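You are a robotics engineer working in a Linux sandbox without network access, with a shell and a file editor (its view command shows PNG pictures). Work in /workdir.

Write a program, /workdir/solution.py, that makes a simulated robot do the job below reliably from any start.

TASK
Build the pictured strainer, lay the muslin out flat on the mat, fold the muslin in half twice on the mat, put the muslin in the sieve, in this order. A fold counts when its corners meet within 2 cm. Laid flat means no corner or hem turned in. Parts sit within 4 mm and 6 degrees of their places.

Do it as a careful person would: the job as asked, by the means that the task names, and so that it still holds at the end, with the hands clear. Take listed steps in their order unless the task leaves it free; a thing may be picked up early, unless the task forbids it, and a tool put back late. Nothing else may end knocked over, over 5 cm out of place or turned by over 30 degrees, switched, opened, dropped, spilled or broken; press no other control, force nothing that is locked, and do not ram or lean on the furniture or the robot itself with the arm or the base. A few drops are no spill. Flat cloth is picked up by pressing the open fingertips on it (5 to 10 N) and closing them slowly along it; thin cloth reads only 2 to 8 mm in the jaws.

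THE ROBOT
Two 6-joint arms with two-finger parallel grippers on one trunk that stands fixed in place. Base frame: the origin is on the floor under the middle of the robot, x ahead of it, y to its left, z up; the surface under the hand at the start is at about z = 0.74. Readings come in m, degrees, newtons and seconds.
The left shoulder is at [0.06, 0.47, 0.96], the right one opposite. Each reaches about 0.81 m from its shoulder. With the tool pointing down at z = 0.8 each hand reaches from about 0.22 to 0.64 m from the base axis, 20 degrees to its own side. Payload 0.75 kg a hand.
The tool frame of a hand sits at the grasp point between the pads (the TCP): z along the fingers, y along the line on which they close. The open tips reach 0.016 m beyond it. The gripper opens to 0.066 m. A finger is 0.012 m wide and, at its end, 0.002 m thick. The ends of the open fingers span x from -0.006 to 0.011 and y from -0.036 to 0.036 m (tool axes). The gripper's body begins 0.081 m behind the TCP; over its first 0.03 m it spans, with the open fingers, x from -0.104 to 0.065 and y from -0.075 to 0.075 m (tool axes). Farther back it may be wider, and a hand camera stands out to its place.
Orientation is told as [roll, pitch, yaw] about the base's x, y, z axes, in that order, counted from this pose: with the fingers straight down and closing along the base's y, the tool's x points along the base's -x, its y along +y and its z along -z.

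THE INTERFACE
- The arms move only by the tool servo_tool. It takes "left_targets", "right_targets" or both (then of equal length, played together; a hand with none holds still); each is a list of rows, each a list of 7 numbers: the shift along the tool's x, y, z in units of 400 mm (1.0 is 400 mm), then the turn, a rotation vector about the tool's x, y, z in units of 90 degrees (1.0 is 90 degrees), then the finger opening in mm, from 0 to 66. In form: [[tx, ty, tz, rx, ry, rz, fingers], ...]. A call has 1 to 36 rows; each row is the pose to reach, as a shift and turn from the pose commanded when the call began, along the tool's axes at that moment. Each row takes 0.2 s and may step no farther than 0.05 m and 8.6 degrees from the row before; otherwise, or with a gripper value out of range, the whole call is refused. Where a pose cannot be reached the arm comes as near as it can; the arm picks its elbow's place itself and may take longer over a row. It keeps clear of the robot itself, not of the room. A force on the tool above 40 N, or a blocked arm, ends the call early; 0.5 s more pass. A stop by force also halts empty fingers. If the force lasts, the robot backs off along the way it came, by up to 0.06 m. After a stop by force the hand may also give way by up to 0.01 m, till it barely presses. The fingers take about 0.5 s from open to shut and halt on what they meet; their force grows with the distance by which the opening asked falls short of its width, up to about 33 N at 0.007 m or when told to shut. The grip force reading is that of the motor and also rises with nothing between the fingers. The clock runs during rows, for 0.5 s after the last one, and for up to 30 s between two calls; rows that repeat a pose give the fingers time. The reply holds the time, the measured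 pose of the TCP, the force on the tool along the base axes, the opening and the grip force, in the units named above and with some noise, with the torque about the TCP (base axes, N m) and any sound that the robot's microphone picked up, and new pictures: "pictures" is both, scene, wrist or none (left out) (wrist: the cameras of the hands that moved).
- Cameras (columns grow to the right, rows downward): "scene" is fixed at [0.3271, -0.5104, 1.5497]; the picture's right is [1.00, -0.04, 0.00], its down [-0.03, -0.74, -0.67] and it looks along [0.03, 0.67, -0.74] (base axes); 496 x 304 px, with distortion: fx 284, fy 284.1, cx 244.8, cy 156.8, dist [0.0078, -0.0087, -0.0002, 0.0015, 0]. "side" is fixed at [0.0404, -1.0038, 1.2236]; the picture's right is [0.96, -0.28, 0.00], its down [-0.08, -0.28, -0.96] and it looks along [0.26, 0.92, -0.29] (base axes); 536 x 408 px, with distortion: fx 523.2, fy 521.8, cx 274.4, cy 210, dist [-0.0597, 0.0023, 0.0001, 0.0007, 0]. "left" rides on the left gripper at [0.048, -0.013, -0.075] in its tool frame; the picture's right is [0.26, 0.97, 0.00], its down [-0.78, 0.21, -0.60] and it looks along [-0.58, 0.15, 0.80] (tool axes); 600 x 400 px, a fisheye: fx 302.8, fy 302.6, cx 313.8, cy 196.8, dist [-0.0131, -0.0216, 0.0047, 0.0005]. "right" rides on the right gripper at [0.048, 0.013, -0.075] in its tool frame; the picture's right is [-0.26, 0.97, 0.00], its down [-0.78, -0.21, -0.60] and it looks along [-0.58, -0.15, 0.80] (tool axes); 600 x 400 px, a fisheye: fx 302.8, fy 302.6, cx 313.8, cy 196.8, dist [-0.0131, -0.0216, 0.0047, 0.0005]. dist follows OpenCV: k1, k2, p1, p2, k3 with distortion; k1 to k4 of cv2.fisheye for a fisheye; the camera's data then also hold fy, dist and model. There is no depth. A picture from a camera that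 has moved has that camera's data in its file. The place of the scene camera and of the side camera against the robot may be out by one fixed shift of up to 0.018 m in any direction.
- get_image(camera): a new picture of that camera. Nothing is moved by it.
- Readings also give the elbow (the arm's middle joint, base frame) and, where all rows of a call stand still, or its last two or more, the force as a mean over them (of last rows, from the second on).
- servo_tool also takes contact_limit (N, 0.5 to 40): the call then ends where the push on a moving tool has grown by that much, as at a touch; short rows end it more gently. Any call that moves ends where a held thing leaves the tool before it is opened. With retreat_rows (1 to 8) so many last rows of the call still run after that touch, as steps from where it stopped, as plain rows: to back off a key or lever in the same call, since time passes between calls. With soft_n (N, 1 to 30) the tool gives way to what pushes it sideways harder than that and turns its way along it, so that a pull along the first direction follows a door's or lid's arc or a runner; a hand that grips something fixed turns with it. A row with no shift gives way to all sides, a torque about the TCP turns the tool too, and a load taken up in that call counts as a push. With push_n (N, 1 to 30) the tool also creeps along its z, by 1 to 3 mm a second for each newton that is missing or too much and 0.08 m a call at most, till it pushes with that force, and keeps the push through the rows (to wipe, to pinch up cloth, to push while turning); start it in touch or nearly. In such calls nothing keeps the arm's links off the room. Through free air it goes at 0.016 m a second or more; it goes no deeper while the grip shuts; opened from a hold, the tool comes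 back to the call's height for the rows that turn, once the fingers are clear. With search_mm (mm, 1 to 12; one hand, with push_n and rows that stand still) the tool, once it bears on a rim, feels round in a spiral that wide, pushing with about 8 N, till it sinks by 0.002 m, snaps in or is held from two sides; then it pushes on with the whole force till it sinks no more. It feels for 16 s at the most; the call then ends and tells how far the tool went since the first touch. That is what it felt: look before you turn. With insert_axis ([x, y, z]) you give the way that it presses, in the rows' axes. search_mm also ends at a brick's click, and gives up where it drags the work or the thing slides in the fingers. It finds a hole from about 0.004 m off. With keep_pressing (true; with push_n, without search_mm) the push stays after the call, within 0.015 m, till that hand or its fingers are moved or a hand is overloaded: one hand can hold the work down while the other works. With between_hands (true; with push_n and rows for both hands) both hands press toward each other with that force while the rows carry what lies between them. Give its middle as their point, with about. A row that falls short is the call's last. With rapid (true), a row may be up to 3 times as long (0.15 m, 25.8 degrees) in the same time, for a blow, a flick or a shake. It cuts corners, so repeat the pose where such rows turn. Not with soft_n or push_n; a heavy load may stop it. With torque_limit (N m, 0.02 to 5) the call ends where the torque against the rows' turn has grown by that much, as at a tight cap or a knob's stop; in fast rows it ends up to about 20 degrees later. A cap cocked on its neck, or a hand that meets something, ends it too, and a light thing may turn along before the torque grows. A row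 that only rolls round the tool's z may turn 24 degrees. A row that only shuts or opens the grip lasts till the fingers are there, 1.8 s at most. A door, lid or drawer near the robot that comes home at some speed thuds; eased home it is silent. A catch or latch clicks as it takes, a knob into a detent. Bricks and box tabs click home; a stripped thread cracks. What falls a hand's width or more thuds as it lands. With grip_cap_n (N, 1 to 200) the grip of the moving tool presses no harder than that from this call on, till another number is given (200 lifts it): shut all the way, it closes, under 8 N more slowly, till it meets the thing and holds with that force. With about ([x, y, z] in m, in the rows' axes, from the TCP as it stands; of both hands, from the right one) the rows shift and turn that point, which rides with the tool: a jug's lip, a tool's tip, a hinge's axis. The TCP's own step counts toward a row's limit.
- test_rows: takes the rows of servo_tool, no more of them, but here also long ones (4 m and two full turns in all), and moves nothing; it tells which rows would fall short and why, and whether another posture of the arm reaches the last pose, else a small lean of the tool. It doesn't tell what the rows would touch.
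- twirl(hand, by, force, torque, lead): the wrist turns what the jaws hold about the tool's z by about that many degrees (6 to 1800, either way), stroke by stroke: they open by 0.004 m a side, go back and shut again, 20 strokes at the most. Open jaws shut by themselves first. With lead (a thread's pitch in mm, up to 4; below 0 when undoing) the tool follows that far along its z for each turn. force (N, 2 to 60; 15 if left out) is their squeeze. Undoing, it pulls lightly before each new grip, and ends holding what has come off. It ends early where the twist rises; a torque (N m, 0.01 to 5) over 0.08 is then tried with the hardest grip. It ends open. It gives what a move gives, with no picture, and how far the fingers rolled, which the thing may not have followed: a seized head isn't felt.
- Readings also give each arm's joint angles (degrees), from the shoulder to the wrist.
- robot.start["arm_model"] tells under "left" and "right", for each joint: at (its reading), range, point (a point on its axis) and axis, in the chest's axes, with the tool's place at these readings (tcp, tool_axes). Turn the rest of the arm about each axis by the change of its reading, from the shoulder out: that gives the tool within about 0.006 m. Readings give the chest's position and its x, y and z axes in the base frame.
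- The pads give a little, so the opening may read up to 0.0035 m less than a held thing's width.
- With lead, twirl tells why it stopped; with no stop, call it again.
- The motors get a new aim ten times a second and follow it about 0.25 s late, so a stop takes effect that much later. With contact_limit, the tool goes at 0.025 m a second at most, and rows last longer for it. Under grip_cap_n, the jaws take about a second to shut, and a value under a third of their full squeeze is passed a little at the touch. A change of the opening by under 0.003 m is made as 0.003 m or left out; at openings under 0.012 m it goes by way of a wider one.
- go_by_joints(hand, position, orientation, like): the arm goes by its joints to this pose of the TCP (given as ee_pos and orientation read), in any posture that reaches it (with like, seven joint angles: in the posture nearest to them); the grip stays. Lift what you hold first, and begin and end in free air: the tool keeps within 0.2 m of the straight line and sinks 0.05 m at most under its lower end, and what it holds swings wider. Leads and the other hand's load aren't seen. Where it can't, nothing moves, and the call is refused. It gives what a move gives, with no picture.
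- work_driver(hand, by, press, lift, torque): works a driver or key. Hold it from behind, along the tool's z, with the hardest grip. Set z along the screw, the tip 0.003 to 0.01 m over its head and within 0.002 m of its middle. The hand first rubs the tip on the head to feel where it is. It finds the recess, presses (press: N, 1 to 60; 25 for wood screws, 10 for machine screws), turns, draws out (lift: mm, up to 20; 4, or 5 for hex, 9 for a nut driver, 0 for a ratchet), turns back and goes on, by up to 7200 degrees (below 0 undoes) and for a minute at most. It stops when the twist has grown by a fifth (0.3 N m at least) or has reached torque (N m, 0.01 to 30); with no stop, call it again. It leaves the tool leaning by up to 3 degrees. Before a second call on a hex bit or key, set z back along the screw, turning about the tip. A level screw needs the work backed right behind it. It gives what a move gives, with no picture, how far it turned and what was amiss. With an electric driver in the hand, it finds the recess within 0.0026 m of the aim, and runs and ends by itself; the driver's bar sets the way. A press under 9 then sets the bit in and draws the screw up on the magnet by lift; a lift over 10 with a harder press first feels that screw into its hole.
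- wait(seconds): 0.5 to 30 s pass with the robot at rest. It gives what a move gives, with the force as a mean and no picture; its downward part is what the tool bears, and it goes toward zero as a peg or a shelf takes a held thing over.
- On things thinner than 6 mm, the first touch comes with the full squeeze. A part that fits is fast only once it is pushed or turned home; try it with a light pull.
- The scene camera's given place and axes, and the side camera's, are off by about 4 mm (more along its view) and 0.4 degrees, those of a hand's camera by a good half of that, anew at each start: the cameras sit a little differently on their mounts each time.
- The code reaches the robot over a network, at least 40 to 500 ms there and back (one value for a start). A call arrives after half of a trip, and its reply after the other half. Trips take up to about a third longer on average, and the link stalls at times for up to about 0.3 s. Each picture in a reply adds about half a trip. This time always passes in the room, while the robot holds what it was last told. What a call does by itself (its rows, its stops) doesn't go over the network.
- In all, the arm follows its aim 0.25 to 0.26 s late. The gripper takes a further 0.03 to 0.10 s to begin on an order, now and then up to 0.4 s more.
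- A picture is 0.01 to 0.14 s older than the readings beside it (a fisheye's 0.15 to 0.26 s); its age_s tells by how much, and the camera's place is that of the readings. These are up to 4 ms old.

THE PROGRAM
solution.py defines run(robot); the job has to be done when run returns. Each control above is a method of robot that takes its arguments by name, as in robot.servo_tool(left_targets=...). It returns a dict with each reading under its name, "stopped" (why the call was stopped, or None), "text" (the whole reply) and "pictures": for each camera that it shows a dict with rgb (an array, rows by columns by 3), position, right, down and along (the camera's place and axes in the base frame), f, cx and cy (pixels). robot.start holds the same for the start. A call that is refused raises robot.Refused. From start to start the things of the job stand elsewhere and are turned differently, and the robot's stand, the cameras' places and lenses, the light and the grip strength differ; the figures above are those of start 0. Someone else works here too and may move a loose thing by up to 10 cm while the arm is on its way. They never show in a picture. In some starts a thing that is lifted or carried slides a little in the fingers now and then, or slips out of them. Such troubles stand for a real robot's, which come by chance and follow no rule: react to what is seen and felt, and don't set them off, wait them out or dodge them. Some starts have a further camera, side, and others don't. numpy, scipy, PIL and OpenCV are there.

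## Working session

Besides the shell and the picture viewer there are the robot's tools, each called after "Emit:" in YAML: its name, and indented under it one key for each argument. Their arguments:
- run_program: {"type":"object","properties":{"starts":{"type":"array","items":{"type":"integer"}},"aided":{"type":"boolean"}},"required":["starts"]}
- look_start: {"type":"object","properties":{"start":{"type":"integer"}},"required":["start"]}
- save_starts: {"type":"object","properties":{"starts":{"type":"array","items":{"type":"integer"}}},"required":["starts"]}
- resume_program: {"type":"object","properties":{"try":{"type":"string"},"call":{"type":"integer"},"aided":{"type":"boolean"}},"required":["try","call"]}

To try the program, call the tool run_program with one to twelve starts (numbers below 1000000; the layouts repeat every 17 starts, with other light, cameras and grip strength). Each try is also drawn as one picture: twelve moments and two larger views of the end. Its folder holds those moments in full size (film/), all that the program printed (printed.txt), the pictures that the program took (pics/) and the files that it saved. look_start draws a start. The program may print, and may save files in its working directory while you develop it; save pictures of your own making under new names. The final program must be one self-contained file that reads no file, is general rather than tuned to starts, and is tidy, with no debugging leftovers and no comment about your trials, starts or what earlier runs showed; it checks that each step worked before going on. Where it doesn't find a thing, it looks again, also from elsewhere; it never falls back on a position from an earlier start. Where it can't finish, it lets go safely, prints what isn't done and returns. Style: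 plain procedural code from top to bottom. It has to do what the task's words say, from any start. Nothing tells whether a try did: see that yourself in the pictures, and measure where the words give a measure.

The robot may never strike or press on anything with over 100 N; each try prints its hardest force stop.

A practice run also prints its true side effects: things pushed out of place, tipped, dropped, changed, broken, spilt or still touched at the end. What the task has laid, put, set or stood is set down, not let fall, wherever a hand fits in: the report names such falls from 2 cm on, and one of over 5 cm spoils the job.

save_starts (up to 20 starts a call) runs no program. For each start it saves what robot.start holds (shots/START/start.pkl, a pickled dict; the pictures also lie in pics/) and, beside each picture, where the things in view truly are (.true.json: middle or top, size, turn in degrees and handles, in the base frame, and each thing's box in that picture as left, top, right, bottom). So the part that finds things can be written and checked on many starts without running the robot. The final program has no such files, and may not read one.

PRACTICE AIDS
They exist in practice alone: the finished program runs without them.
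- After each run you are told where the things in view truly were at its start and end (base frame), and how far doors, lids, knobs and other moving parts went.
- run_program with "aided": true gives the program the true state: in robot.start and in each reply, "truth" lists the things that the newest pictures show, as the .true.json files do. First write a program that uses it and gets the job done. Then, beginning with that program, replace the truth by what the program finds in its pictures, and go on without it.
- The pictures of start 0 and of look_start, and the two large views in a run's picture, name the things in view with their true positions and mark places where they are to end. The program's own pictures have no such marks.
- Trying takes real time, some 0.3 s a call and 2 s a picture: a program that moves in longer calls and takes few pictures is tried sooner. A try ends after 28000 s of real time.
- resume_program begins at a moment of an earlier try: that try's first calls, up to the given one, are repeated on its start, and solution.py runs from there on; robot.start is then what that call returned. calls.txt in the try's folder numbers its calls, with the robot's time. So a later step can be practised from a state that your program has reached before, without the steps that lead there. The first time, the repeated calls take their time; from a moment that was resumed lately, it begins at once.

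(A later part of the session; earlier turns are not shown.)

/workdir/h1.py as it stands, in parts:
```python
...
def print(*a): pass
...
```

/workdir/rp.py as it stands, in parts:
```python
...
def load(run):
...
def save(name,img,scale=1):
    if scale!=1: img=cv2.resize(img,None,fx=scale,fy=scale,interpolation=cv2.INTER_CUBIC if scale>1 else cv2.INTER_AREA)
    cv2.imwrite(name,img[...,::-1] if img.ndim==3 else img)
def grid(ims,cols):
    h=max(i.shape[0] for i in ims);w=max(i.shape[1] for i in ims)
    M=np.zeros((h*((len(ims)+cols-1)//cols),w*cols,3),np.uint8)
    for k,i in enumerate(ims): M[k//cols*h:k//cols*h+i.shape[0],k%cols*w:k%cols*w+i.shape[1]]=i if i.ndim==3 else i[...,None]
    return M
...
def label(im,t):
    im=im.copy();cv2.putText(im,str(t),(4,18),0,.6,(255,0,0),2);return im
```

Emit:
run_program:
  starts: [0,2,3,5,7,8,10,11,13,14,15,16]
  aided: true

```text
start 0: the program ran to its end; ended at 726 s after 277 calls; force stops 0; side effects: none; picture: runs/028_start0/film.png
truly, at the start (base frame, m): strainer base middle [0.333, 0.348, 0.748], turned -89.0 degrees; drip dish middle [0.591, 0.543, 0.76], turned -85.0 degrees; catch can middle [0.506, 0.571, 0.774], turned -85.0 degrees; strainer post middle [0.512, 0.687, 0.81], turned -85.0 degrees; strainer post middle [0.516, 0.642, 0.81], turned -85.0 degrees; strainer post middle [0.571, 0.692, 0.81], turned -85.0 degrees; strainer post middle [0.575, 0.647, 0.81], turned -85.0 degrees; tin hopper middle [0.332, 0.662, 0.784], turned -89.0 degrees; sieve middle [0.544, 0.368, 0.757], turned -97.0 degrees; muslin middle [0.555, -0.253, 0.754], its own corners [[0.544, -0.183, 0.741], [0.49, -0.228, 0.741], [0.584, -0.291, 0.767], [0.629, -0.221, 0.741]], 22% lying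 open; mat top [0.409, 0.009, 0.744], turned -74.0 degrees; sieve top [0.544, 0.368, 0.744], turned -97.0 degrees; mat middle [0.409, 0.009, 0.742], turned -74.0 degrees; hopper board middle [0.332, 0.662, 0.772], turned -89.0 degrees; leg board middle [0.549, 0.605, 0.75], turned -85.0 degrees
truly, at the end (base frame, m): strainer base middle [0.334, 0.348, 0.748], turned -89.0 degrees; drip dish middle [0.335, 0.349, 0.756], turned -85.0 degrees; catch can middle [0.337, 0.349, 0.774], turned -82.0 degrees; strainer post middle [0.271, 0.241, 0.807], turned -104.0 degrees; strainer post middle [0.266, 0.452, 0.806], turned -74.0 degrees; strainer post middle [0.396, 0.244, 0.806], turned -74.0 degrees; strainer post middle [0.403, 0.446, 0.807], turned -75.0 degrees; tin hopper middle [0.325, 0.346, 0.841], turned -89.0 degrees; sieve middle [0.322, 0.345, 0.881], turned -91.0 degrees; muslin middle [0.555, -0.253, 0.754], its own corners [[0.544, -0.183, 0.741], [0.49, -0.228, 0.741], [0.584, -0.291, 0.767], [0.629, -0.221, 0.741]], 22% lying open; mat top [0.409, 0.009, 0.744], turned -74.0 degrees; sieve top [0.323, 0.345, 0.868], turned -91.0 degrees; hopper board middle [0.332, 0.662, 0.772], turned -89.0 degrees
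wall 1526 cpu 74 [277 725.5]   true sieve set in base [  2.8 -12.1 125. ] yaw -0.035 tilt 5 believed [  2.5 -10.9 124.3] tilt 0.0 base [0.334, 0.348, 0.748] -89.0

start 2: the program ran to its end; ended at 554 s after 177 calls; force stops 0; side effects: strainer sieve is still touched; picture: runs/028_start2/film.png
truly, at the start (base frame, m): strainer base middle [0.298, 0.404, 0.748], turned -93.0 degrees; drip dish middle [0.596, 0.55, 0.76], turned -85.0 degrees; catch can middle [0.511, 0.578, 0.774], turned -85.0 degrees; strainer post middle [0.517, 0.694, 0.81], turned -85.0 degrees; strainer post middle [0.521, 0.649, 0.81], turned -85.0 degrees; strainer post middle [0.577, 0.699, 0.81], turned -85.0 degrees; strainer post middle [0.581, 0.654, 0.81], turned -85.0 degrees; tin hopper middle [0.342, 0.697, 0.784], turned -93.0 degrees; sieve middle [0.535, 0.376, 0.757], turned -98.0 degrees; muslin middle [0.555, -0.253, 0.754], its own corners [[0.544, -0.183, 0.741], [0.49, -0.228, 0.741], [0.584, -0.291, 0.767], [0.629, -0.221, 0.741]], 22% lying open; mat top [0.41, 0.046, 0.744], turned -109.0 degrees; sieve top [0.535, 0.376, 0.744], turned -98.0 degrees; mat middle [0.41, 0.046, 0.742], turned -109.0 degrees; hopper board middle [0.342, 0.697, 0.772], turned -93.0 degrees; yellow t-shirt middle [0.542, 0.881, 0.773], its own corners (two of the hem, then the upper outer ends) [[0.557, 0.925, 0.741], [0.562, 0.87, 0.741], [0.561, 0.782, 0.741], [0.491, 0.926, 0.741]], the middle of its top edge [0.54, 0.851, 0.797], 19% lying open
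truly, at the end (base frame, m): strainer base middle [0.298, 0.404, 0.748], turned -93.0 degrees; drip dish middle [0.298, 0.403, 0.756], turned -80.0 degrees; catch can middle [0.298, 0.403, 0.774], turned -84.0 degrees; strainer post middle [0.233, 0.301, 0.806], turned -86.0 degrees; strainer post middle [0.244, 0.512, 0.806], turned -85.0 degrees; strainer post middle [0.352, 0.294, 0.806], turned -77.0 degrees; strainer post middle [0.364, 0.506, 0.806], turned -85.0 degrees; tin hopper middle [0.34, 0.687, 0.784], turned -92.0 degrees; sieve middle [0.011, 0.001, 0.85], turned -89.0 degrees; muslin middle [0.555, -0.253, 0.754], its own corners [[0.544, -0.183, 0.741], [0.49, -0.228, 0.741], [0.584, -0.291, 0.767], [0.629, -0.221, 0.741]], 22% lying open; mat top [0.41, 0.046, 0.744], turned -109.0 degrees; sieve top [0.011, 0.001, 0.837], turned -89.0 degrees; mat middle [0.41, 0.046, 0.742], turned -109.0 degrees
"on": "hopper", "at": (0, 0, 0.034), "depth": 0.008})
    ~~~~~~~~^^^^^^^^^^^^^^^^^^^^^^^^^^^^^^^^^^^^^^^^^^^^^^^^^^^^^^^^^^^^^^^^^^^^^^^^^^^
  File "solution.py", line 2098, in fit_part
    except GiveUp as e: print("GIVEUP", e); w["gave"] = w.get("gave", 0) + 1; assert w["gave"] < 2
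                                                                                     ^^^^^^^^^^^^^
AssertionError

wall 1119 cpu 81 gave", 0) + 1; assert w["gave"] < 2
                                                                                     ^^^^^^^^^^^^^
AssertionError

start 3: the program ran to its end; ended at 637 s after 211 calls; force stops 0; side effects: none; picture: runs/028_start3/film.png
truly, at the start (base frame, m): strainer base middle [0.322, 0.379, 0.748], turned -101.0 degrees; drip dish middle [0.576, 0.545, 0.76], turned -90.0 degrees; catch can middle [0.494, 0.58, 0.774], turned -90.0 degrees; strainer post middle [0.51, 0.695, 0.81], turned -90.0 degrees; strainer post middle [0.51, 0.65, 0.81], turned -90.0 degrees; strainer post middle [0.57, 0.695, 0.81], turned -90.0 degrees; strainer post middle [0.57, 0.65, 0.81], turned -90.0 degrees; tin hopper middle [0.322, 0.697, 0.784], turned -91.0 degrees; sieve middle [0.553, 0.385, 0.757], turned -94.0 degrees; muslin middle [0.555, -0.253, 0.754], its own corners [[0.544, -0.183, 0.741], [0.49, -0.228, 0.741], [0.584, -0.291, 0.767], [0.629, -0.221, 0.741]], 22% lying open; mat top [0.428, 0.028, 0.744], turned -97.0 degrees; sieve top [0.553, 0.385, 0.744], turned -94.0 degrees; mat middle [0.428, 0.028, 0.742], turned -97.0 degrees; hopper board middle [0.322, 0.697, 0.772], turned -91.0 degrees; leg board middle [0.54, 0.61, 0.75], turned -90.0 degrees
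truly, at the end (base frame, m): strainer base middle [0.322, 0.379, 0.748], turned -101.0 degrees; drip dish middle [0.324, 0.38, 0.756], turned -91.0 degrees; catch can middle [0.325, 0.378, 0.774], turned -90.0 degrees; strainer post middle [0.243, 0.287, 0.806], turned -86.0 degrees; strainer post middle [0.284, 0.493, 0.806], turned -86.0 degrees; strainer post middle [0.41, 0.458, 0.806], turned -87.0 degrees; strainer post middle [0.361, 0.264, 0.806], turned -86.0 degrees; tin hopper middle [0.323, 0.378, 0.84], turned -101.0 degrees; sieve middle [0.553, 0.385, 0.757], turned -94.0 degrees; muslin middle [0.555, -0.253, 0.754], its own corners [[0.544, -0.183, 0.741], [0.49, -0.228, 0.741], [0.584, -0.291, 0.767], [0.629, -0.221, 0.741]], 22% lying open; mat top [0.428, 0.028, 0.744], turned -97.0 degrees; sieve top [0.553, 0.385, 0.744], turned -94.0 degrees; mat middle [0.428, 0.028, 0.742], turned -97.0 degrees
", "on": "base", "at": (0, 0, 0.104), "depth": 0.011})
    ~~~~~~~~^^^^^^^^^^^^^^^^^^^^^^^^^^^^^^^^^^^^^^^^^^^^^^^^^^^^^^^^^^^^^^^^^^^^^^^^^^
  File "solution.py", line 2098, in fit_part
    except GiveUp as e: print("GIVEUP", e); w["gave"] = w.get("gave", 0) + 1; assert w["gave"] < 2
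                                                                                     ^^^^^^^^^^^^^
AssertionError

wall 1326 cpu 96 gave", 0) + 1; assert w["gave"] < 2
                                                                                     ^^^^^^^^^^^^^
AssertionError

start 5: the program ran to its end; ended at 721 s after 225 calls; force stops 0; side effects: strainer sieve is still touched; picture: runs/028_start5/film.png
truly, at the start (base frame, m): strainer base middle [0.332, 0.385, 0.748], turned -89.0 degrees; drip dish middle [0.584, 0.542, 0.76], turned -94.0 degrees; catch can middle [0.504, 0.583, 0.774], turned -94.0 degrees; strainer post middle [0.528, 0.697, 0.81], turned -94.0 degrees; strainer post middle [0.525, 0.652, 0.81], turned -94.0 degrees; strainer post middle [0.588, 0.692, 0.81], turned -94.0 degrees; strainer post middle [0.585, 0.647, 0.81], turned -94.0 degrees; tin hopper middle [0.314, 0.655, 0.784], turned -90.0 degrees; sieve middle [0.532, 0.363, 0.757], turned -87.0 degrees; muslin middle [0.555, -0.253, 0.754], its own corners [[0.544, -0.183, 0.741], [0.49, -0.228, 0.741], [0.584, -0.291, 0.767], [0.629, -0.221, 0.741]], 22% lying open; mat top [0.396, 0.011, 0.744], turned -77.0 degrees; sieve top [0.532, 0.363, 0.744], turned -87.0 degrees; mat middle [0.396, 0.011, 0.742], turned -77.0 degrees; hopper board middle [0.314, 0.655, 0.772], turned -90.0 degrees; yellow t-shirt middle [0.542, 0.881, 0.773], its own corners (two of the hem, then the upper outer ends) [[0.557, 0.925, 0.741], [0.562, 0.87, 0.741], [0.561, 0.782, 0.741], [0.491, 0.926, 0.741]], the middle of its top edge [0.54, 0.851, 0.797], 19% lying open
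truly, at the end (base frame, m): strainer base middle [0.332, 0.385, 0.748], turned -89.0 degrees; drip dish middle [0.332, 0.386, 0.756], turned -97.0 degrees; catch can middle [0.334, 0.384, 0.774], turned -91.0 degrees; strainer post middle [0.27, 0.49, 0.806], turned -94.0 degrees; strainer post middle [0.273, 0.278, 0.806], turned -94.0 degrees; strainer post middle [0.391, 0.491, 0.806], turned -92.0 degrees; strainer post middle [0.394, 0.28, 0.806], turned -103.0 degrees; tin hopper middle [0.312, 0.651, 0.784], turned -93.0 degrees; sieve middle [0.002, 0.002, 0.85], turned -90.0 degrees; muslin middle [0.555, -0.253, 0.754], its own corners [[0.544, -0.183, 0.741], [0.49, -0.228, 0.741], [0.584, -0.291, 0.767], [0.629, -0.221, 0.741]], 22% lying open; mat top [0.396, 0.011, 0.744], turned -77.0 degrees; sieve top [0.002, 0.002, 0.837], turned -90.0 degrees; mat middle [0.396, 0.011, 0.742], turned -77.0 degrees
"on": "hopper", "at": (0, 0, 0.034), "depth": 0.008})
    ~~~~~~~~^^^^^^^^^^^^^^^^^^^^^^^^^^^^^^^^^^^^^^^^^^^^^^^^^^^^^^^^^^^^^^^^^^^^^^^^^^^
  File "solution.py", line 2098, in fit_part
    except GiveUp as e: print("GIVEUP", e); w["gave"] = w.get("gave", 0) + 1; assert w["gave"] < 2
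                                                                                     ^^^^^^^^^^^^^
AssertionError

wall 1497 cpu 101 gave", 0) + 1; assert w["gave"] < 2
                                                                                     ^^^^^^^^^^^^^
AssertionError

start 7: the program ran to its end; ended at 534 s after 165 calls; force stops 0; side effects: none; picture: runs/028_start7/film.png
truly, at the start (base frame, m): strainer base middle [0.304, 0.397, 0.748], turned -94.0 degrees; drip dish middle [0.576, 0.545, 0.76], turned -90.0 degrees; catch can middle [0.494, 0.58, 0.774], turned -90.0 degrees; strainer post middle [0.51, 0.695, 0.81], turned -90.0 degrees; strainer post middle [0.51, 0.65, 0.81], turned -90.0 degrees; strainer post middle [0.57, 0.695, 0.81], turned -90.0 degrees; strainer post middle [0.57, 0.65, 0.81], turned -90.0 degrees; tin hopper middle [0.308, 0.692, 0.784], turned -86.0 degrees; sieve middle [0.514, 0.369, 0.757], turned -96.0 degrees; muslin middle [0.555, -0.253, 0.754], its own corners [[0.544, -0.183, 0.741], [0.49, -0.228, 0.741], [0.584, -0.291, 0.767], [0.629, -0.221, 0.741]], 22% lying open; mat top [0.42, 0.081, 0.744], turned -88.0 degrees; sieve top [0.514, 0.369, 0.744], turned -96.0 degrees; mat middle [0.42, 0.081, 0.742], turned -88.0 degrees; hopper board middle [0.308, 0.692, 0.772], turned -86.0 degrees; leg board middle [0.54, 0.61, 0.75], turned -90.0 degrees
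truly, at the end (base frame, m): strainer base middle [0.304, 0.397, 0.748], turned -94.0 degrees; drip dish middle [0.306, 0.398, 0.756], turned -87.0 degrees; catch can middle [0.307, 0.398, 0.774], turned -90.0 degrees; strainer post middle [0.251, 0.507, 0.806], turned -88.0 degrees; strainer post middle [0.238, 0.295, 0.806], turned -90.0 degrees; strainer post middle [0.371, 0.499, 0.806], turned -93.0 degrees; strainer post middle [0.355, 0.356, 0.765], turned 179.0 degrees; tin hopper middle [0.308, 0.682, 0.784], turned -86.0 degrees; sieve middle [0.514, 0.369, 0.757], turned -96.0 degrees; muslin middle [0.555, -0.253, 0.754], its own corners [[0.544, -0.183, 0.741], [0.49, -0.228, 0.741], [0.584, -0.291, 0.767], [0.629, -0.221, 0.741]], 22% lying open; mat top [0.42, 0.081, 0.744], turned -88.0 degrees; sieve top [0.514, 0.369, 0.744], turned -96.0 degrees; mat middle [0.42, 0.081, 0.742], turned -88.0 degrees; leaflet middle [0.837, 0.277, 0.873], turned -92.0 degrees
", "on": "base", "at": (0, 0, 0.104), "depth": 0.011})
    ~~~~~~~~^^^^^^^^^^^^^^^^^^^^^^^^^^^^^^^^^^^^^^^^^^^^^^^^^^^^^^^^^^^^^^^^^^^^^^^^^^
  File "solution.py", line 2098, in fit_part
    except GiveUp as e: print("GIVEUP", e); w["gave"] = w.get("gave", 0) + 1; assert w["gave"] < 2
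                                                                                     ^^^^^^^^^^^^^
AssertionError

wall 1083 cpu 101 gave", 0) + 1; assert w["gave"] < 2
                                                                                     ^^^^^^^^^^^^^
AssertionError

start 8: the program ran to its end; ended at 491 s after 170 calls; force stops 0; side effects: none; picture: runs/028_start8/film.png
truly, at the start (base frame, m): strainer base middle [0.311, 0.392, 0.748], turned -99.0 degrees; drip dish middle [0.596, 0.557, 0.76], turned -85.0 degrees; catch can middle [0.511, 0.585, 0.774], turned -85.0 degrees; strainer post middle [0.518, 0.701, 0.81], turned -85.0 degrees; strainer post middle [0.522, 0.656, 0.81], turned -85.0 degrees; strainer post middle [0.578, 0.706, 0.81], turned -85.0 degrees; strainer post middle [0.582, 0.661, 0.81], turned -85.0 degrees; tin hopper middle [0.318, 0.679, 0.784], turned -96.0 degrees; sieve middle [0.545, 0.365, 0.757], turned -104.0 degrees; muslin middle [0.555, -0.253, 0.754], its own corners [[0.544, -0.183, 0.741], [0.49, -0.228, 0.741], [0.584, -0.291, 0.767], [0.629, -0.221, 0.741]], 22% lying open; mat top [0.381, 0.051, 0.744], turned -83.0 degrees; sieve top [0.545, 0.365, 0.744], turned -104.0 degrees; mat middle [0.381, 0.051, 0.742], turned -83.0 degrees; hopper board middle [0.318, 0.679, 0.772], turned -96.0 degrees; yellow t-shirt middle [0.542, 0.881, 0.773], its own corners (two of the hem, then the upper outer ends) [[0.557, 0.925, 0.741], [0.562, 0.87, 0.741], [0.561, 0.782, 0.741], [0.491, 0.926, 0.741]], the middle of its top edge [0.54, 0.851, 0.797], 19% lying open
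truly, at the end (base frame, m): strainer base middle [0.311, 0.391, 0.748], turned -99.0 degrees; drip dish middle [0.313, 0.391, 0.756], turned -78.0 degrees; catch can middle [0.314, 0.39, 0.774], turned -81.0 degrees; strainer post middle [0.236, 0.292, 0.806], turned -82.0 degrees; strainer post middle [0.263, 0.496, 0.807], turned -114.0 degrees; strainer post middle [0.354, 0.273, 0.806], turned -79.0 degrees; strainer post middle [0.399, 0.47, 0.806], turned -86.0 degrees; tin hopper middle [0.314, 0.384, 0.846], turned -101.0 degrees; sieve middle [0.315, 0.382, 0.886], turned -102.0 degrees; muslin middle [0.555, -0.253, 0.754], its own corners [[0.544, -0.183, 0.741], [0.49, -0.228, 0.741], [0.584, -0.291, 0.767], [0.629, -0.221, 0.741]], 22% lying open; mat top [0.381, 0.051, 0.744], turned -83.0 degrees; sieve top [0.314, 0.383, 0.873], turned -102.0 degrees; hopper board middle [0.318, 0.679, 0.772], turned -96.0 degrees
wall 1046 cpu 66 [170 491.1]   true sieve set in base [  8.3   5.4 130. ] yaw -0.052 tilt 1 believed [  8.    4.7 128.8] tilt 0.0 base [0.311, 0.391, 0.748] -99.0

start 10: the program ran to its end; ended at 571 s after 181 calls; force stops 0; side effects: strainer sieve is still touched; picture: runs/028_start10/film.png
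truly, at the start (base frame, m): strainer base middle [0.316, 0.353, 0.748], turned -96.0 degrees; drip dish middle [0.576, 0.545, 0.76], turned -90.0 degrees; catch can middle [0.494, 0.58, 0.774], turned -90.0 degrees; strainer post middle [0.51, 0.695, 0.81], turned -90.0 degrees; strainer post middle [0.51, 0.65, 0.81], turned -90.0 degrees; strainer post middle [0.57, 0.695, 0.81], turned -90.0 degrees; strainer post middle [0.57, 0.65, 0.81], turned -90.0 degrees; tin hopper middle [0.343, 0.636, 0.784], turned -88.0 degrees; sieve middle [0.588, 0.359, 0.757], turned -87.0 degrees; muslin middle [0.555, -0.253, 0.754], its own corners [[0.544, -0.183, 0.741], [0.49, -0.228, 0.741], [0.584, -0.291, 0.767], [0.629, -0.221, 0.741]], 22% lying open; mat top [0.388, 0.019, 0.744], turned -101.0 degrees; sieve top [0.588, 0.359, 0.744], turned -87.0 degrees; mat middle [0.388, 0.019, 0.742], turned -101.0 degrees; hopper board middle [0.343, 0.636, 0.772], turned -88.0 degrees; leg board middle [0.54, 0.61, 0.75], turned -90.0 degrees
truly, at the end (base frame, m): strainer base middle [0.316, 0.353, 0.748], turned -96.0 degrees; drip dish middle [0.317, 0.354, 0.756], turned -87.0 degrees; catch can middle [0.317, 0.353, 0.774], turned -87.0 degrees; strainer post middle [0.267, 0.465, 0.806], turned -92.0 degrees; strainer post middle [0.245, 0.254, 0.806], turned -73.0 degrees; strainer post middle [0.387, 0.453, 0.806], turned -88.0 degrees; strainer post middle [0.365, 0.242, 0.806], turned -92.0 degrees; tin hopper middle [0.342, 0.621, 0.784], turned -88.0 degrees; sieve middle [0.013, 0.0, 0.85], turned -89.0 degrees; muslin middle [0.555, -0.253, 0.754], its own corners [[0.544, -0.183, 0.741], [0.49, -0.228, 0.741], [0.584, -0.291, 0.767], [0.629, -0.221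, 0.741]], 22% lying open; mat top [0.388, 0.019, 0.744], turned -101.0 degrees; sieve top [0.013, 0.0, 0.837], turned -89.0 degrees; mat middle [0.388, 0.019, 0.742], turned -101.0 degrees
"on": "hopper", "at": (0, 0, 0.034), "depth": 0.008})
    ~~~~~~~~^^^^^^^^^^^^^^^^^^^^^^^^^^^^^^^^^^^^^^^^^^^^^^^^^^^^^^^^^^^^^^^^^^^^^^^^^^^
  File "solution.py", line 2098, in fit_part
    except GiveUp as e: print("GIVEUP", e); w["gave"] = w.get("gave", 0) + 1; assert w["gave"] < 2
                                                                                     ^^^^^^^^^^^^^
AssertionError

wall 1173 cpu 86 gave", 0) + 1; assert w["gave"] < 2
                                                                                     ^^^^^^^^^^^^^
AssertionError

start 11: the program ran to its end; ended at 553 s after 208 calls; force stops 0; side effects: none; picture: runs/028_start11/film.png
truly, at the start (base frame, m): strainer base middle [0.317, 0.344, 0.748], turned -87.0 degrees; drip dish middle [0.597, 0.551, 0.76], turned -85.0 degrees; catch can middle [0.512, 0.578, 0.774], turned -85.0 degrees; strainer post middle [0.517, 0.694, 0.81], turned -85.0 degrees; strainer post middle [0.521, 0.649, 0.81], turned -85.0 degrees; strainer post middle [0.577, 0.7, 0.81], turned -85.0 degrees; strainer post middle [0.581, 0.655, 0.81], turned -85.0 degrees; tin hopper middle [0.341, 0.636, 0.784], turned -94.0 degrees; sieve middle [0.539, 0.364, 0.757], turned -79.0 degrees; muslin middle [0.555, -0.253, 0.754], its own corners [[0.544, -0.183, 0.741], [0.49, -0.228, 0.741], [0.584, -0.291, 0.767], [0.629, -0.221, 0.741]], 22% lying open; mat top [0.423, 0.035, 0.744], turned -88.0 degrees; sieve top [0.539, 0.364, 0.744], turned -79.0 degrees; mat middle [0.423, 0.035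, 0.742], turned -88.0 degrees; hopper board middle [0.341, 0.636, 0.772], turned -94.0 degrees; yellow t-shirt middle [0.542, 0.881, 0.773], its own corners (two of the hem, then the upper outer ends) [[0.557, 0.925, 0.741], [0.561, 0.87, 0.741], [0.561, 0.782, 0.741], [0.49, 0.926, 0.741]], the middle of its top edge [0.54, 0.851, 0.797], 19% lying open
truly, at the end (base frame, m): strainer base middle [0.317, 0.343, 0.748], turned -87.0 degrees; drip dish middle [0.318, 0.343, 0.756], turned -80.0 degrees; catch can middle [0.321, 0.343, 0.774], turned -83.0 degrees; strainer post middle [0.26, 0.235, 0.806], turned -72.0 degrees; strainer post middle [0.249, 0.447, 0.806], turned -76.0 degrees; strainer post middle [0.379, 0.243, 0.806], turned -97.0 degrees; strainer post middle [0.386, 0.44, 0.807], turned -103.0 degrees; tin hopper middle [0.313, 0.344, 0.842], turned -87.0 degrees; sieve middle [0.313, 0.343, 0.882], turned -87.0 degrees; muslin middle [0.555, -0.253, 0.754], its own corners [[0.544, -0.183, 0.741], [0.49, -0.228, 0.741], [0.584, -0.291, 0.767], [0.629, -0.221, 0.741]], 22% lying open; mat top [0.423, 0.035, 0.744], turned -88.0 degrees; sieve top [0.314, 0.343, 0.869], turned -87.0 degrees; hopper board middle [0.341, 0.637, 0.772], turned -94.0 degrees
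wall 1185 cpu 61 [208 552.9]   true sieve set in base [ -0.2  -4.  126. ] yaw 0.0 tilt 4 believed [ -1.5  -3.5 124.8] tilt 0.0 base [0.317, 0.343, 0.748] -87.0

start 13: the program ran to its end; ended at 873 s after 258 calls; force stops 0; side effects: strainer sieve is still touched; picture: runs/028_start13/film.png
truly, at the start (base frame, m): strainer base middle [0.315, 0.342, 0.748], turned -91.0 degrees; drip dish middle [0.577, 0.543, 0.76], turned -91.0 degrees; catch can middle [0.495, 0.579, 0.774], turned -91.0 degrees; strainer post middle [0.513, 0.694, 0.81], turned -91.0 degrees; strainer post middle [0.512, 0.649, 0.81], turned -91.0 degrees; strainer post middle [0.573, 0.693, 0.81], turned -91.0 degrees; strainer post middle [0.572, 0.648, 0.81], turned -91.0 degrees; tin hopper middle [0.316, 0.659, 0.784], turned -83.0 degrees; sieve middle [0.575, 0.348, 0.757], turned -87.0 degrees; muslin middle [0.555, -0.253, 0.754], its own corners [[0.544, -0.183, 0.741], [0.49, -0.228, 0.741], [0.584, -0.291, 0.767], [0.629, -0.221, 0.741]], 22% lying open; mat top [0.403, 0.031, 0.744], turned -98.0 degrees; sieve top [0.575, 0.348, 0.744], turned -87.0 degrees; mat middle [0.403, 0.031, 0.742], turned -98.0 degrees; hopper board middle [0.316, 0.659, 0.772], turned -83.0 degrees; yellow t-shirt middle [0.542, 0.881, 0.773], its own corners (two of the hem, then the upper outer ends) [[0.557, 0.925, 0.741], [0.562, 0.87, 0.741], [0.561, 0.782, 0.741], [0.491, 0.926, 0.741]], the middle of its top edge [0.54, 0.851, 0.797], 19% lying open; leg board middle [0.542, 0.608, 0.75], turned -91.0 degrees
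truly, at the end (base frame, m): strainer base middle [0.315, 0.342, 0.748], turned -91.0 degrees; drip dish middle [0.317, 0.341, 0.756], turned -90.0 degrees; catch can middle [0.317, 0.339, 0.774], turned -84.0 degrees; strainer post middle [0.258, 0.449, 0.806], turned -90.0 degrees; strainer post middle [0.253, 0.238, 0.806], turned -90.0 degrees; strainer post middle [0.378, 0.446, 0.806], turned -93.0 degrees; strainer post middle [0.373, 0.235, 0.806], turned -91.0 degrees; tin hopper middle [0.311, 0.654, 0.784], turned -82.0 degrees; sieve middle [0.004, 0.002, 0.85], turned -89.0 degrees; muslin middle [0.555, -0.253, 0.754], its own corners [[0.544, -0.183, 0.741], [0.49, -0.228, 0.741], [0.584, -0.291, 0.767], [0.629, -0.221, 0.741]], 22% lying open; mat top [0.403, 0.031, 0.744], turned -98.0 degrees; sieve top [0.004, 0.002, 0.837], turned -89.0 degrees; mat middle [0.403, 0.031, 0.742], turned -98.0 degrees
"on": "hopper", "at": (0, 0, 0.034), "depth": 0.008})
    ~~~~~~~~^^^^^^^^^^^^^^^^^^^^^^^^^^^^^^^^^^^^^^^^^^^^^^^^^^^^^^^^^^^^^^^^^^^^^^^^^^^
  File "solution.py", line 2098, in fit_part
    except GiveUp as e: print("GIVEUP", e); w["gave"] = w.get("gave", 0) + 1; assert w["gave"] < 2
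                                                                                     ^^^^^^^^^^^^^
AssertionError

wall 1771 cpu 127 gave", 0) + 1; assert w["gave"] < 2
                                                                                     ^^^^^^^^^^^^^
AssertionError

start 14: the program ran to its end; ended at 491 s after 169 calls; force stops 0; side effects: strainer leg0 is still touched; picture: runs/028_start14/film.png
truly, at the start (base frame, m): strainer base middle [0.327, 0.362, 0.748], turned -87.0 degrees; drip dish middle [0.574, 0.537, 0.76], turned -90.0 degrees; catch can middle [0.492, 0.571, 0.774], turned -90.0 degrees; strainer post middle [0.507, 0.686, 0.81], turned -90.0 degrees; strainer post middle [0.507, 0.641, 0.81], turned -90.0 degrees; strainer post middle [0.567, 0.687, 0.81], turned -90.0 degrees; strainer post middle [0.567, 0.642, 0.81], turned -90.0 degrees; tin hopper middle [0.341, 0.628, 0.784], turned -91.0 degrees; sieve middle [0.58, 0.375, 0.757], turned -86.0 degrees; muslin middle [0.555, -0.253, 0.754], its own corners [[0.544, -0.183, 0.741], [0.49, -0.228, 0.741], [0.584, -0.291, 0.767], [0.629, -0.221, 0.741]], 22% lying open; mat top [0.408, 0.027, 0.744], turned -69.0 degrees; sieve top [0.58, 0.375, 0.744], turned -86.0 degrees; mat middle [0.408, 0.027, 0.742], turned -69.0 degrees; hopper board middle [0.341, 0.628, 0.772], turned -91.0 degrees; yellow t-shirt middle [0.542, 0.881, 0.773], its own corners (two of the hem, then the upper outer ends) [[0.557, 0.925, 0.741], [0.562, 0.87, 0.741], [0.561, 0.782, 0.741], [0.491, 0.926, 0.741]], the middle of its top edge [0.54, 0.851, 0.797], 19% lying open; leg board middle [0.537, 0.601, 0.75], turned -90.0 degrees
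truly, at the end (base frame, m): strainer base middle [0.328, 0.362, 0.748], turned -87.0 degrees; drip dish middle [0.329, 0.362, 0.756], turned -91.0 degrees; catch can middle [0.328, 0.363, 0.774], turned -87.0 degrees; strainer post middle [0.223, 0.463, 0.796], turned -98.0 degrees; strainer post middle [0.273, 0.253, 0.806], turned -91.0 degrees; strainer post middle [0.382, 0.47, 0.806], turned -86.0 degrees; strainer post middle [0.392, 0.259, 0.806], turned -89.0 degrees; tin hopper middle [0.342, 0.651, 0.784], turned -93.0 degrees; sieve middle [0.58, 0.375, 0.757], turned -86.0 degrees; muslin middle [0.555, -0.253, 0.754], its own corners [[0.544, -0.183, 0.741], [0.49, -0.228, 0.741], [0.584, -0.291, 0.767], [0.629, -0.221, 0.741]], 22% lying open; mat top [0.408, 0.027, 0.744], turned -69.0 degrees; sieve top [0.58, 0.375, 0.744], turned -86.0 degrees; hopper board middle [0.341, 0.628, 0.772], turned -91.0 degrees; leg board middle [0.537, 0.601, 0.75], turned -89.0 degrees; yellow t-shirt middle [0.542, 0.881, 0.773], its own corners (two of the hem, then the upper outer ends) [[0.557, 0.925, 0.741], [0.562, 0.87, 0.741], [0.561, 0.782, 0.741], [0.491, 0.926, 0.741]], the middle of its top edge [0.54, 0.851, 0.797], 19% lying open
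", "on": "base", "at": (0, 0, 0.104), "depth": 0.011})
    ~~~~~~~~^^^^^^^^^^^^^^^^^^^^^^^^^^^^^^^^^^^^^^^^^^^^^^^^^^^^^^^^^^^^^^^^^^^^^^^^^^
  File "solution.py", line 2098, in fit_part
    except GiveUp as e: print("GIVEUP", e); w["gave"] = w.get("gave", 0) + 1; assert w["gave"] < 2
                                                                                     ^^^^^^^^^^^^^
AssertionError

wall 1242 cpu 85 gave", 0) + 1; assert w["gave"] < 2
                                                                                     ^^^^^^^^^^^^^
AssertionError

start 15: the program ran to its end; ended at 663 s after 207 calls; force stops 0; side effects: none; picture: runs/028_start15/film.png
truly, at the start (base frame, m): strainer base middle [0.298, 0.375, 0.748], turned -90.0 degrees; drip dish middle [0.572, 0.547, 0.76], turned -94.0 degrees; catch can middle [0.492, 0.588, 0.774], turned -94.0 degrees; strainer post middle [0.515, 0.701, 0.81], turned -94.0 degrees; strainer post middle [0.512, 0.656, 0.81], turned -94.0 degrees; strainer post middle [0.575, 0.698, 0.81], turned -94.0 degrees; strainer post middle [0.572, 0.653, 0.81], turned -94.0 degrees; tin hopper middle [0.327, 0.644, 0.784], turned -88.0 degrees; sieve middle [0.576, 0.348, 0.757], turned -93.0 degrees; muslin middle [0.555, -0.253, 0.754], its own corners [[0.544, -0.183, 0.741], [0.49, -0.228, 0.741], [0.584, -0.291, 0.767], [0.629, -0.221, 0.741]], 22% lying open; mat top [0.409, 0.026, 0.744], turned -83.0 degrees; sieve top [0.576, 0.348, 0.744], turned -93.0 degrees; mat middle [0.409, 0.026, 0.742], turned -83.0 degrees; hopper board middle [0.327, 0.644, 0.772], turned -88.0 degrees
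truly, at the end (base frame, m): strainer base middle [0.298, 0.375, 0.748], turned -90.0 degrees; drip dish middle [0.56, 0.484, 0.758], turned -103.0 degrees; catch can middle [0.428, 0.431, 0.766], turned -91.0 degrees; strainer post middle [0.238, 0.481, 0.806], turned -97.0 degrees; strainer post middle [0.238, 0.269, 0.806], turned -94.0 degrees; strainer post middle [0.358, 0.481, 0.806], turned -94.0 degrees; strainer post middle [0.358, 0.269, 0.806], turned -93.0 degrees; tin hopper middle [0.322, 0.642, 0.784], turned -89.0 degrees; sieve middle [0.576, 0.348, 0.757], turned -93.0 degrees; muslin middle [0.555, -0.253, 0.754], its own corners [[0.544, -0.183, 0.741], [0.49, -0.228, 0.741], [0.584, -0.291, 0.767], [0.629, -0.221, 0.741]], 22% lying open; mat top [0.409, 0.026, 0.744], turned -83.0 degrees; sieve top [0.576, 0.348, 0.744], turned -93.0 degrees; mat middle [0.409, 0.026, 0.742], turned -83.0 degrees
", "on": "base", "at": (0, 0, 0.104), "depth": 0.011})
    ~~~~~~~~^^^^^^^^^^^^^^^^^^^^^^^^^^^^^^^^^^^^^^^^^^^^^^^^^^^^^^^^^^^^^^^^^^^^^^^^^^
  File "solution.py", line 2098, in fit_part
    except GiveUp as e: print("GIVEUP", e); w["gave"] = w.get("gave", 0) + 1; assert w["gave"] < 2
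                                                                                     ^^^^^^^^^^^^^
AssertionError

wall 1351 cpu 113 gave", 0) + 1; assert w["gave"] < 2
                                                                                     ^^^^^^^^^^^^^
AssertionError

start 16: the program ran to its end; ended at 567 s after 174 calls; force stops 0; side effects: strainer sieve is still touched; picture: runs/028_start16/film.png
truly, at the start (base frame, m): strainer base middle [0.327, 0.392, 0.748], turned -84.0 degrees; drip dish middle [0.583, 0.535, 0.76], turned -94.0 degrees; catch can middle [0.504, 0.576, 0.774], turned -94.0 degrees; strainer post middle [0.528, 0.69, 0.81], turned -94.0 degrees; strainer post middle [0.525, 0.645, 0.81], turned -94.0 degrees; strainer post middle [0.588, 0.685, 0.81], turned -94.0 degrees; strainer post middle [0.585, 0.64, 0.81], turned -94.0 degrees; tin hopper middle [0.331, 0.672, 0.784], turned -85.0 degrees; sieve middle [0.546, 0.359, 0.757], turned -88.0 degrees; muslin middle [0.555, -0.253, 0.754], its own corners [[0.544, -0.183, 0.741], [0.49, -0.228, 0.741], [0.584, -0.291, 0.767], [0.629, -0.221, 0.741]], 22% lying open; mat top [0.433, 0.051, 0.744], turned -97.0 degrees; sieve top [0.546, 0.359, 0.744], turned -88.0 degrees; hopper board middle [0.331, 0.672, 0.772], turned -85.0 degrees; mat middle [0.433, 0.051, 0.742], turned -97.0 degrees; yellow t-shirt middle [0.542, 0.881, 0.773], its own corners (two of the hem, then the upper outer ends) [[0.557, 0.925, 0.741], [0.562, 0.87, 0.741], [0.561, 0.782, 0.741], [0.491, 0.926, 0.741]], the middle of its top edge [0.54, 0.851, 0.797], 19% lying open
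truly, at the end (base frame, m): strainer base middle [0.327, 0.392, 0.748], turned -84.0 degrees; drip dish middle [0.327, 0.393, 0.756], turned -93.0 degrees; catch can middle [0.326, 0.394, 0.774], turned -97.0 degrees; strainer post middle [0.256, 0.491, 0.806], turned -100.0 degrees; strainer post middle [0.279, 0.28, 0.806], turned -94.0 degrees; strainer post middle [0.376, 0.504, 0.806], turned -94.0 degrees; strainer post middle [0.398, 0.293, 0.806], turned -94.0 degrees; tin hopper middle [0.332, 0.656, 0.784], turned -85.0 degrees; sieve middle [0.013, 0.002, 0.85], turned -89.0 degrees; muslin middle [0.555, -0.253, 0.754], its own corners [[0.544, -0.183, 0.741], [0.49, -0.228, 0.741], [0.584, -0.291, 0.767], [0.629, -0.221, 0.741]], 22% lying open; mat top [0.433, 0.051, 0.744], turned -97.0 degrees; sieve top [0.013, 0.002, 0.837], turned -89.0 degrees; mat middle [0.433, 0.051, 0.742], turned -97.0 degrees
"on": "hopper", "at": (0, 0, 0.034), "depth": 0.008})
    ~~~~~~~~^^^^^^^^^^^^^^^^^^^^^^^^^^^^^^^^^^^^^^^^^^^^^^^^^^^^^^^^^^^^^^^^^^^^^^^^^^^
  File "solution.py", line 2098, in fit_part
    except GiveUp as e: print("GIVEUP", e); w["gave"] = w.get("gave", 0) + 1; assert w["gave"] < 2
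                                                                                     ^^^^^^^^^^^^^
AssertionError

wall 1220 cpu 99 gave", 0) + 1; assert w["gave"] < 2
                                                                                     ^^^^^^^^^^^^^
AssertionError
```

```bash
cd /workdir; for s in 2 0; do echo "== $s"; awk '/PART hopper/{f=1} f' runs/028_start$s/log.txt | grep -v "^\[.*observe" | sed -E 's/base \[0\.[^]]*\] [-0-9.]*$//; s/ +/ /g' | cut -c1-170 | head -42; done
```

```text
== 2
[112 289.6] PART hopper 0.0 [ 0. -0. -3.] [-0.0925 -0.002 0.0158]
[114 295.6] at grasp [ 1.0614 0.2642 -0.4402] [ 1.5 1.4 -0.3]
[115 296.9] gripped 0.0046 22.9
[117 302.0] stopped: stopped in row 5 (left hand): the held thing left the tool; the commanded pose is now the measured one
[117 302.0] in hand hopper 33 0.6 [ 0. 0. 0.012 0. -0.2269 0. ] [ 0.3 1.5 7.6 13.3 -1.5 0.3] 0.0
[117 302.0] true hopper over in base [-284.8 27.1 28. ] yaw 0.017 tilt 0 believed [-274.5 26.3 160.4] tilt 0.5 
[117 302.0] in hand hopper 33 0.6 [ 0. 0. 0.012 0. -0.2269 0. ] [ 0.3 1.5 7.6 13.3 -1.5 0.3] 0.0
[117 302.0] true hopper measured in base [-284.8 27.1 28. ] yaw 0.017 tilt 0 believed [-264.3 27.9 132.6] tilt 13.4 
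[118 308.6] in hand hopper 43 0.52 [ 0. 0. 0.012 0. -0.2269 0. ] [-0.9 0.3 0.1 8.3 0.1 -0.8] 0.0
[118 308.6] true hopper near in base [-284.8 27.1 28. ] yaw 0.017 tilt 0 believed [ 4.7 2.4 88.7] tilt 7.9 
[123 318.5] at entry [2.3711 1.0824 2.0522] [ 0.8 0. -0.4]
[124 320.8] lowered 4 [2.1072 0.8918 7.383 ] [ 1.1 -1.1 -0.1]
[125 323.1] lowered -3 [ 2.4989 1.6348 -0.8099] [ 0.5 -0.8 -0.1]
[132 342.3] locate hopper 3 0 [0. 0. 0.8592 0. ]
[133 348.2] locate hopper 4 0 [0. 0. 0.8592 0. ]
[134 353.9] locate hopper 6 0 [0. 0. 0.8592 0. ]
[135 360.4] locate hopper 7 0 [0. 0. 0.8592 0. ]
[136 366.1] locate hopper 7 0 [0. 0. 0.8592 0. ]
[137 372.1] locate hopper 8 0 [0. 0. 0.8592 0. ]
[138 379.0] locate hopper 8 0 [0. 0. 0.8592 0. ]
[139 383.9] locate hopper 7 0 [0. 0. 0.8592 0. ]
[140 391.2] locate hopper 6 0 [0. 0. 0.8592 0. ]
[141 400.3] locate hopper 6 0 [0. 0. 0.8592 0. ]
[142 406.6] locate hopper 6 0 [0. 0. 0.8592 0. ]
[143 412.0] locate hopper 7 0 [0. 0. 0.8592 0. ]
[144 419.6] locate hopper 8 0 [0. 0. 0.8592 0. ]
[145 428.0] locate hopper 8 0 [0. 0. 0.8592 0. ]
[145 428.0] GIVEUP cannot find the hopper again
[145 428.0] checkpoint sieve
[145 428.0] PART sieve 90.0 [ 0. -0. -98.] [-0.002 -0.0835 -0.005 ]
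[147 436.9] at grasp [-0.6612 -0.1117 -1.9831] [ 0.6 -0.7 -0.5]
[148 438.1] gripped 0.0075 23.1
[150 447.2] true sieve over in base [ 416.4 -264.6 144. ] yaw 0.07 tilt 1 believed [ 416. -262.7 144.8] tilt 0.2 
[150 447.2] in hand sieve 15 1.0 [0. 0. 0. 0. 0. 0.] [-0.1 -1. 1.2 -0.3 -1.1 0.4] 0.0075
[150 447.2] true sieve measured in base [ 416.4 -264.6 144. ] yaw 0.07 tilt 1 believed [ 416. -262.7 144.8] tilt 0.2 
[151 449.0] in hand sieve 15 1.0 [0. 0. 0. 0. 0. 0.] [-0.1 -0.9 1.1 -0.4 -1.1 0.3] 0.0075
[151 449.0] true sieve near in base [ 417.5 -265.5 135. ] yaw 0.07 tilt 1 believed [ 417.8 -263.8 135.8] tilt 0.2 
[156 457.6] at entry [ 0.1305 -0.0799 0.168 ] [-0.5 -2. -0.8]
[157 459.6] lowered 3 [ 0.5269 -0.0553 3.2692] [ 0.7 -0.5 -0.4]
[158 461.7] lowered -3 [ 0.1511 0.783 -3.1003] [ 0. 0. -1.9]
[164 481.0] locate sieve 0 0 [0. 0. 0.8901 0. ]
[165 487.3] locate sieve 0 0 [0. 0. 0.8901 0. ]
== 0
[118 317.3] PART hopper 0.0 [ 0. -0. 0.] [-0.0925 -0.002 0.0158]
[120 323.1] at grasp [ 0.4728 -0.4101 1.1631] [ 0.5 0.1 -0.2]
[121 324.6] gripped 0.0043 33.6
[123 332.1] true hopper over in base [ 10. 0.8 125. ] yaw 0.0 tilt 21 believed [ -3.8 -0.2 158.7] tilt 0.6 
[123 332.1] in hand hopper 15 0.83 [0. 0. 0. 0. 0.2269 0. ] [-1.5 0.4 1.5 2.3 10.9 1.3] 0.0043
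[123 332.1] true hopper measured in base [ 10. 0.8 125. ] yaw 0.0 tilt 21 believed [ -3.8 -0.2 158.7] tilt 0.6 
[124 334.7] in hand hopper 14 0.88 [0. 0. 0. 0. 0. 0.] [-0. 0.4 0.7 -0.7 -0.3 -0. ] 0.0039
[124 334.7] true hopper near in base [-1. 2. 94.] yaw 0.0 tilt 2 believed [ -0.4 0.5 100.1] tilt 0.2 
[129 343.6] at entry [ 0.8685 -0.7568 0.1874] [ 2.1 -1.6 -0.4]
[130 346.0] lowered 4 [ 1.1675 -0.351 4.0383] [ 0.2 -0.8 -0.4]
[131 348.1] lowered -3 [ 3.4391 -4.0337 2.1619] [-1.7 -1. 10.6]
[134 355.0] off seat hopper [-0.1799 -3.663 5.5264] -0.5336
[134 355.0] true hopper set in base [ 1. 2. 86.] yaw 0.0 tilt 3 believed [ 0.2 3.7 85.5] tilt 0.0 
[134 355.0] PART hopper 0.0 [ 0. -0. -0.] [ 0.0925 -0.002 0.0158]
[138 364.3] at grasp [ 1.8339 -1.5439 3.3271] [-0.7 -2.2 11.6]
[139 365.6] gripped 0.0043 32.7
[141 370.7] true hopper over in base [ -2.1 -5. 153. ] yaw 0.0 tilt 5 believed [ -0.9 -2.6 157.8] tilt 0.7 
[141 370.7] in hand hopper 23 0.85 [0. 0. 0. 0. 0. 0.] [ 0.3 -0.9 2.3 -4.4 -1.2 0.5] 0.0045
[141 370.7] true hopper measured in base [ -2.1 -5. 153. ] yaw 0.0 tilt 5 believed [ -3.6 -2.6 148.7] tilt 4.6 
[142 373.2] in hand hopper 26 0.87 [0. 0. 0. 0. 0. 0.] [ 0.8 -0.4 0.6 -1.3 -1.7 0.8] 0.0045
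[142 373.2] true hopper near in base [ 0.9 -5. 97. ] yaw 0.017 tilt 3 believed [-1.1 -2.9 91.7] tilt 1.8 
[147 382.3] at entry [-0.2324 1.054 0.2219] [ 1.2 -0.2 -1.9]
[148 384.6] lowered 4 [-0.6548 1.1046 4.8935] [ 0.4 -1.1 1.2]
[149 386.8] lowered -3 [ 3.255 -1.205 4.6385] [ 0.5 -3.1 11.7]
[152 393.2] off seat hopper [-2.4003 -0.9822 5.0802] 0.4927
[152 393.2] true hopper set in base [ 3. -1.1 86. ] yaw 0.017 tilt 3 believed [ 2.4 1. 85.1] tilt 0.0 
[152 393.2] PART hopper 0.0 [ 0. -0. 1.] [ 0.0925 -0.002 0.0158]
[156 402.6] at grasp [ 2.4928 -2.074 3.5648] [ 0. -1.2 12.8]
[157 403.9] gripped 0.0043 32.7
[159 409.2] true hopper over in base [ -1.1 -6. 156. ] yaw 0.0 tilt 5 believed [ -1.3 -3.3 159.4] tilt 0.4 
[159 409.2] in hand hopper 24 0.92 [0. 0. 0. 0. 0. 0.] [ 0. -1. 2.4 -3.8 -1.5 0.8] 0.0045
[159 409.2] true hopper measured in base [ -1.1 -6. 156. ] yaw 0.0 tilt 5 believed [ -3.4 -3.2 150.9] tilt 4.2 
[160 411.8] in hand hopper 26 0.87 [0. 0. 0. 0. 0.1047 0. ] [-0.3 -0.7 -0.7 -0.8 1.3 -0.1] 0.0045
[160 411.8] true hopper near in base [ 0.9 -5. 98. ] yaw 0.017 tilt 3 believed [-1.3 -3.6 95.1] tilt 2.3 
[165 421.1] at entry [-0.4861 -0.2057 -0.8758] [ 0.2 0.1 -2.2]
[166 423.2] lowered 4 [1.1714 0.4349 5.3165] [-0.8 -0.8 0.9]
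[167 425.6] lowered -3 [ 6.4137 -1.2344 4.6524] [ 0.8 -2.4 10.5]
[173 444.1] locate hopper 4 234 [0.3261 0.3469 0.8707 1.5132]
[173 444.1] PART hopper 0.0 [ 0. -0. -3.] [ 0.0925 -0.002 0.0158]
[176 453.3] at grasp [ 0.3205 -0.2991 0.3193] [ 0.7 0. -0.3]
[177 454.6] gripped 0.0043 32.7
[179 460.0] true hopper over in base [-11. 0.2 131. ] yaw 0.0 tilt 19 believed [ 0.5 -0.1 160.1] tilt 0.4 
```

```bash
cd /workdir && python3 - <<'EOF'
from rp import *
s,L=load('runs/028_start0')
ims=[]
for k,(n,a,r) in enumerate(L):
    if 'left' in r.get('pictures',{}) and (k in (3,4,5) or 118<=k<=142): ims.append((k,r['pictures']['left']['rgb']))
print([k for k,_ in ims])
save('v/a.png',grid([label(i,k) for k,i in ims[:9]],3))
EOF
```

```text
[3, 4, 5, 118, 122, 123, 133, 134, 140, 141]
```

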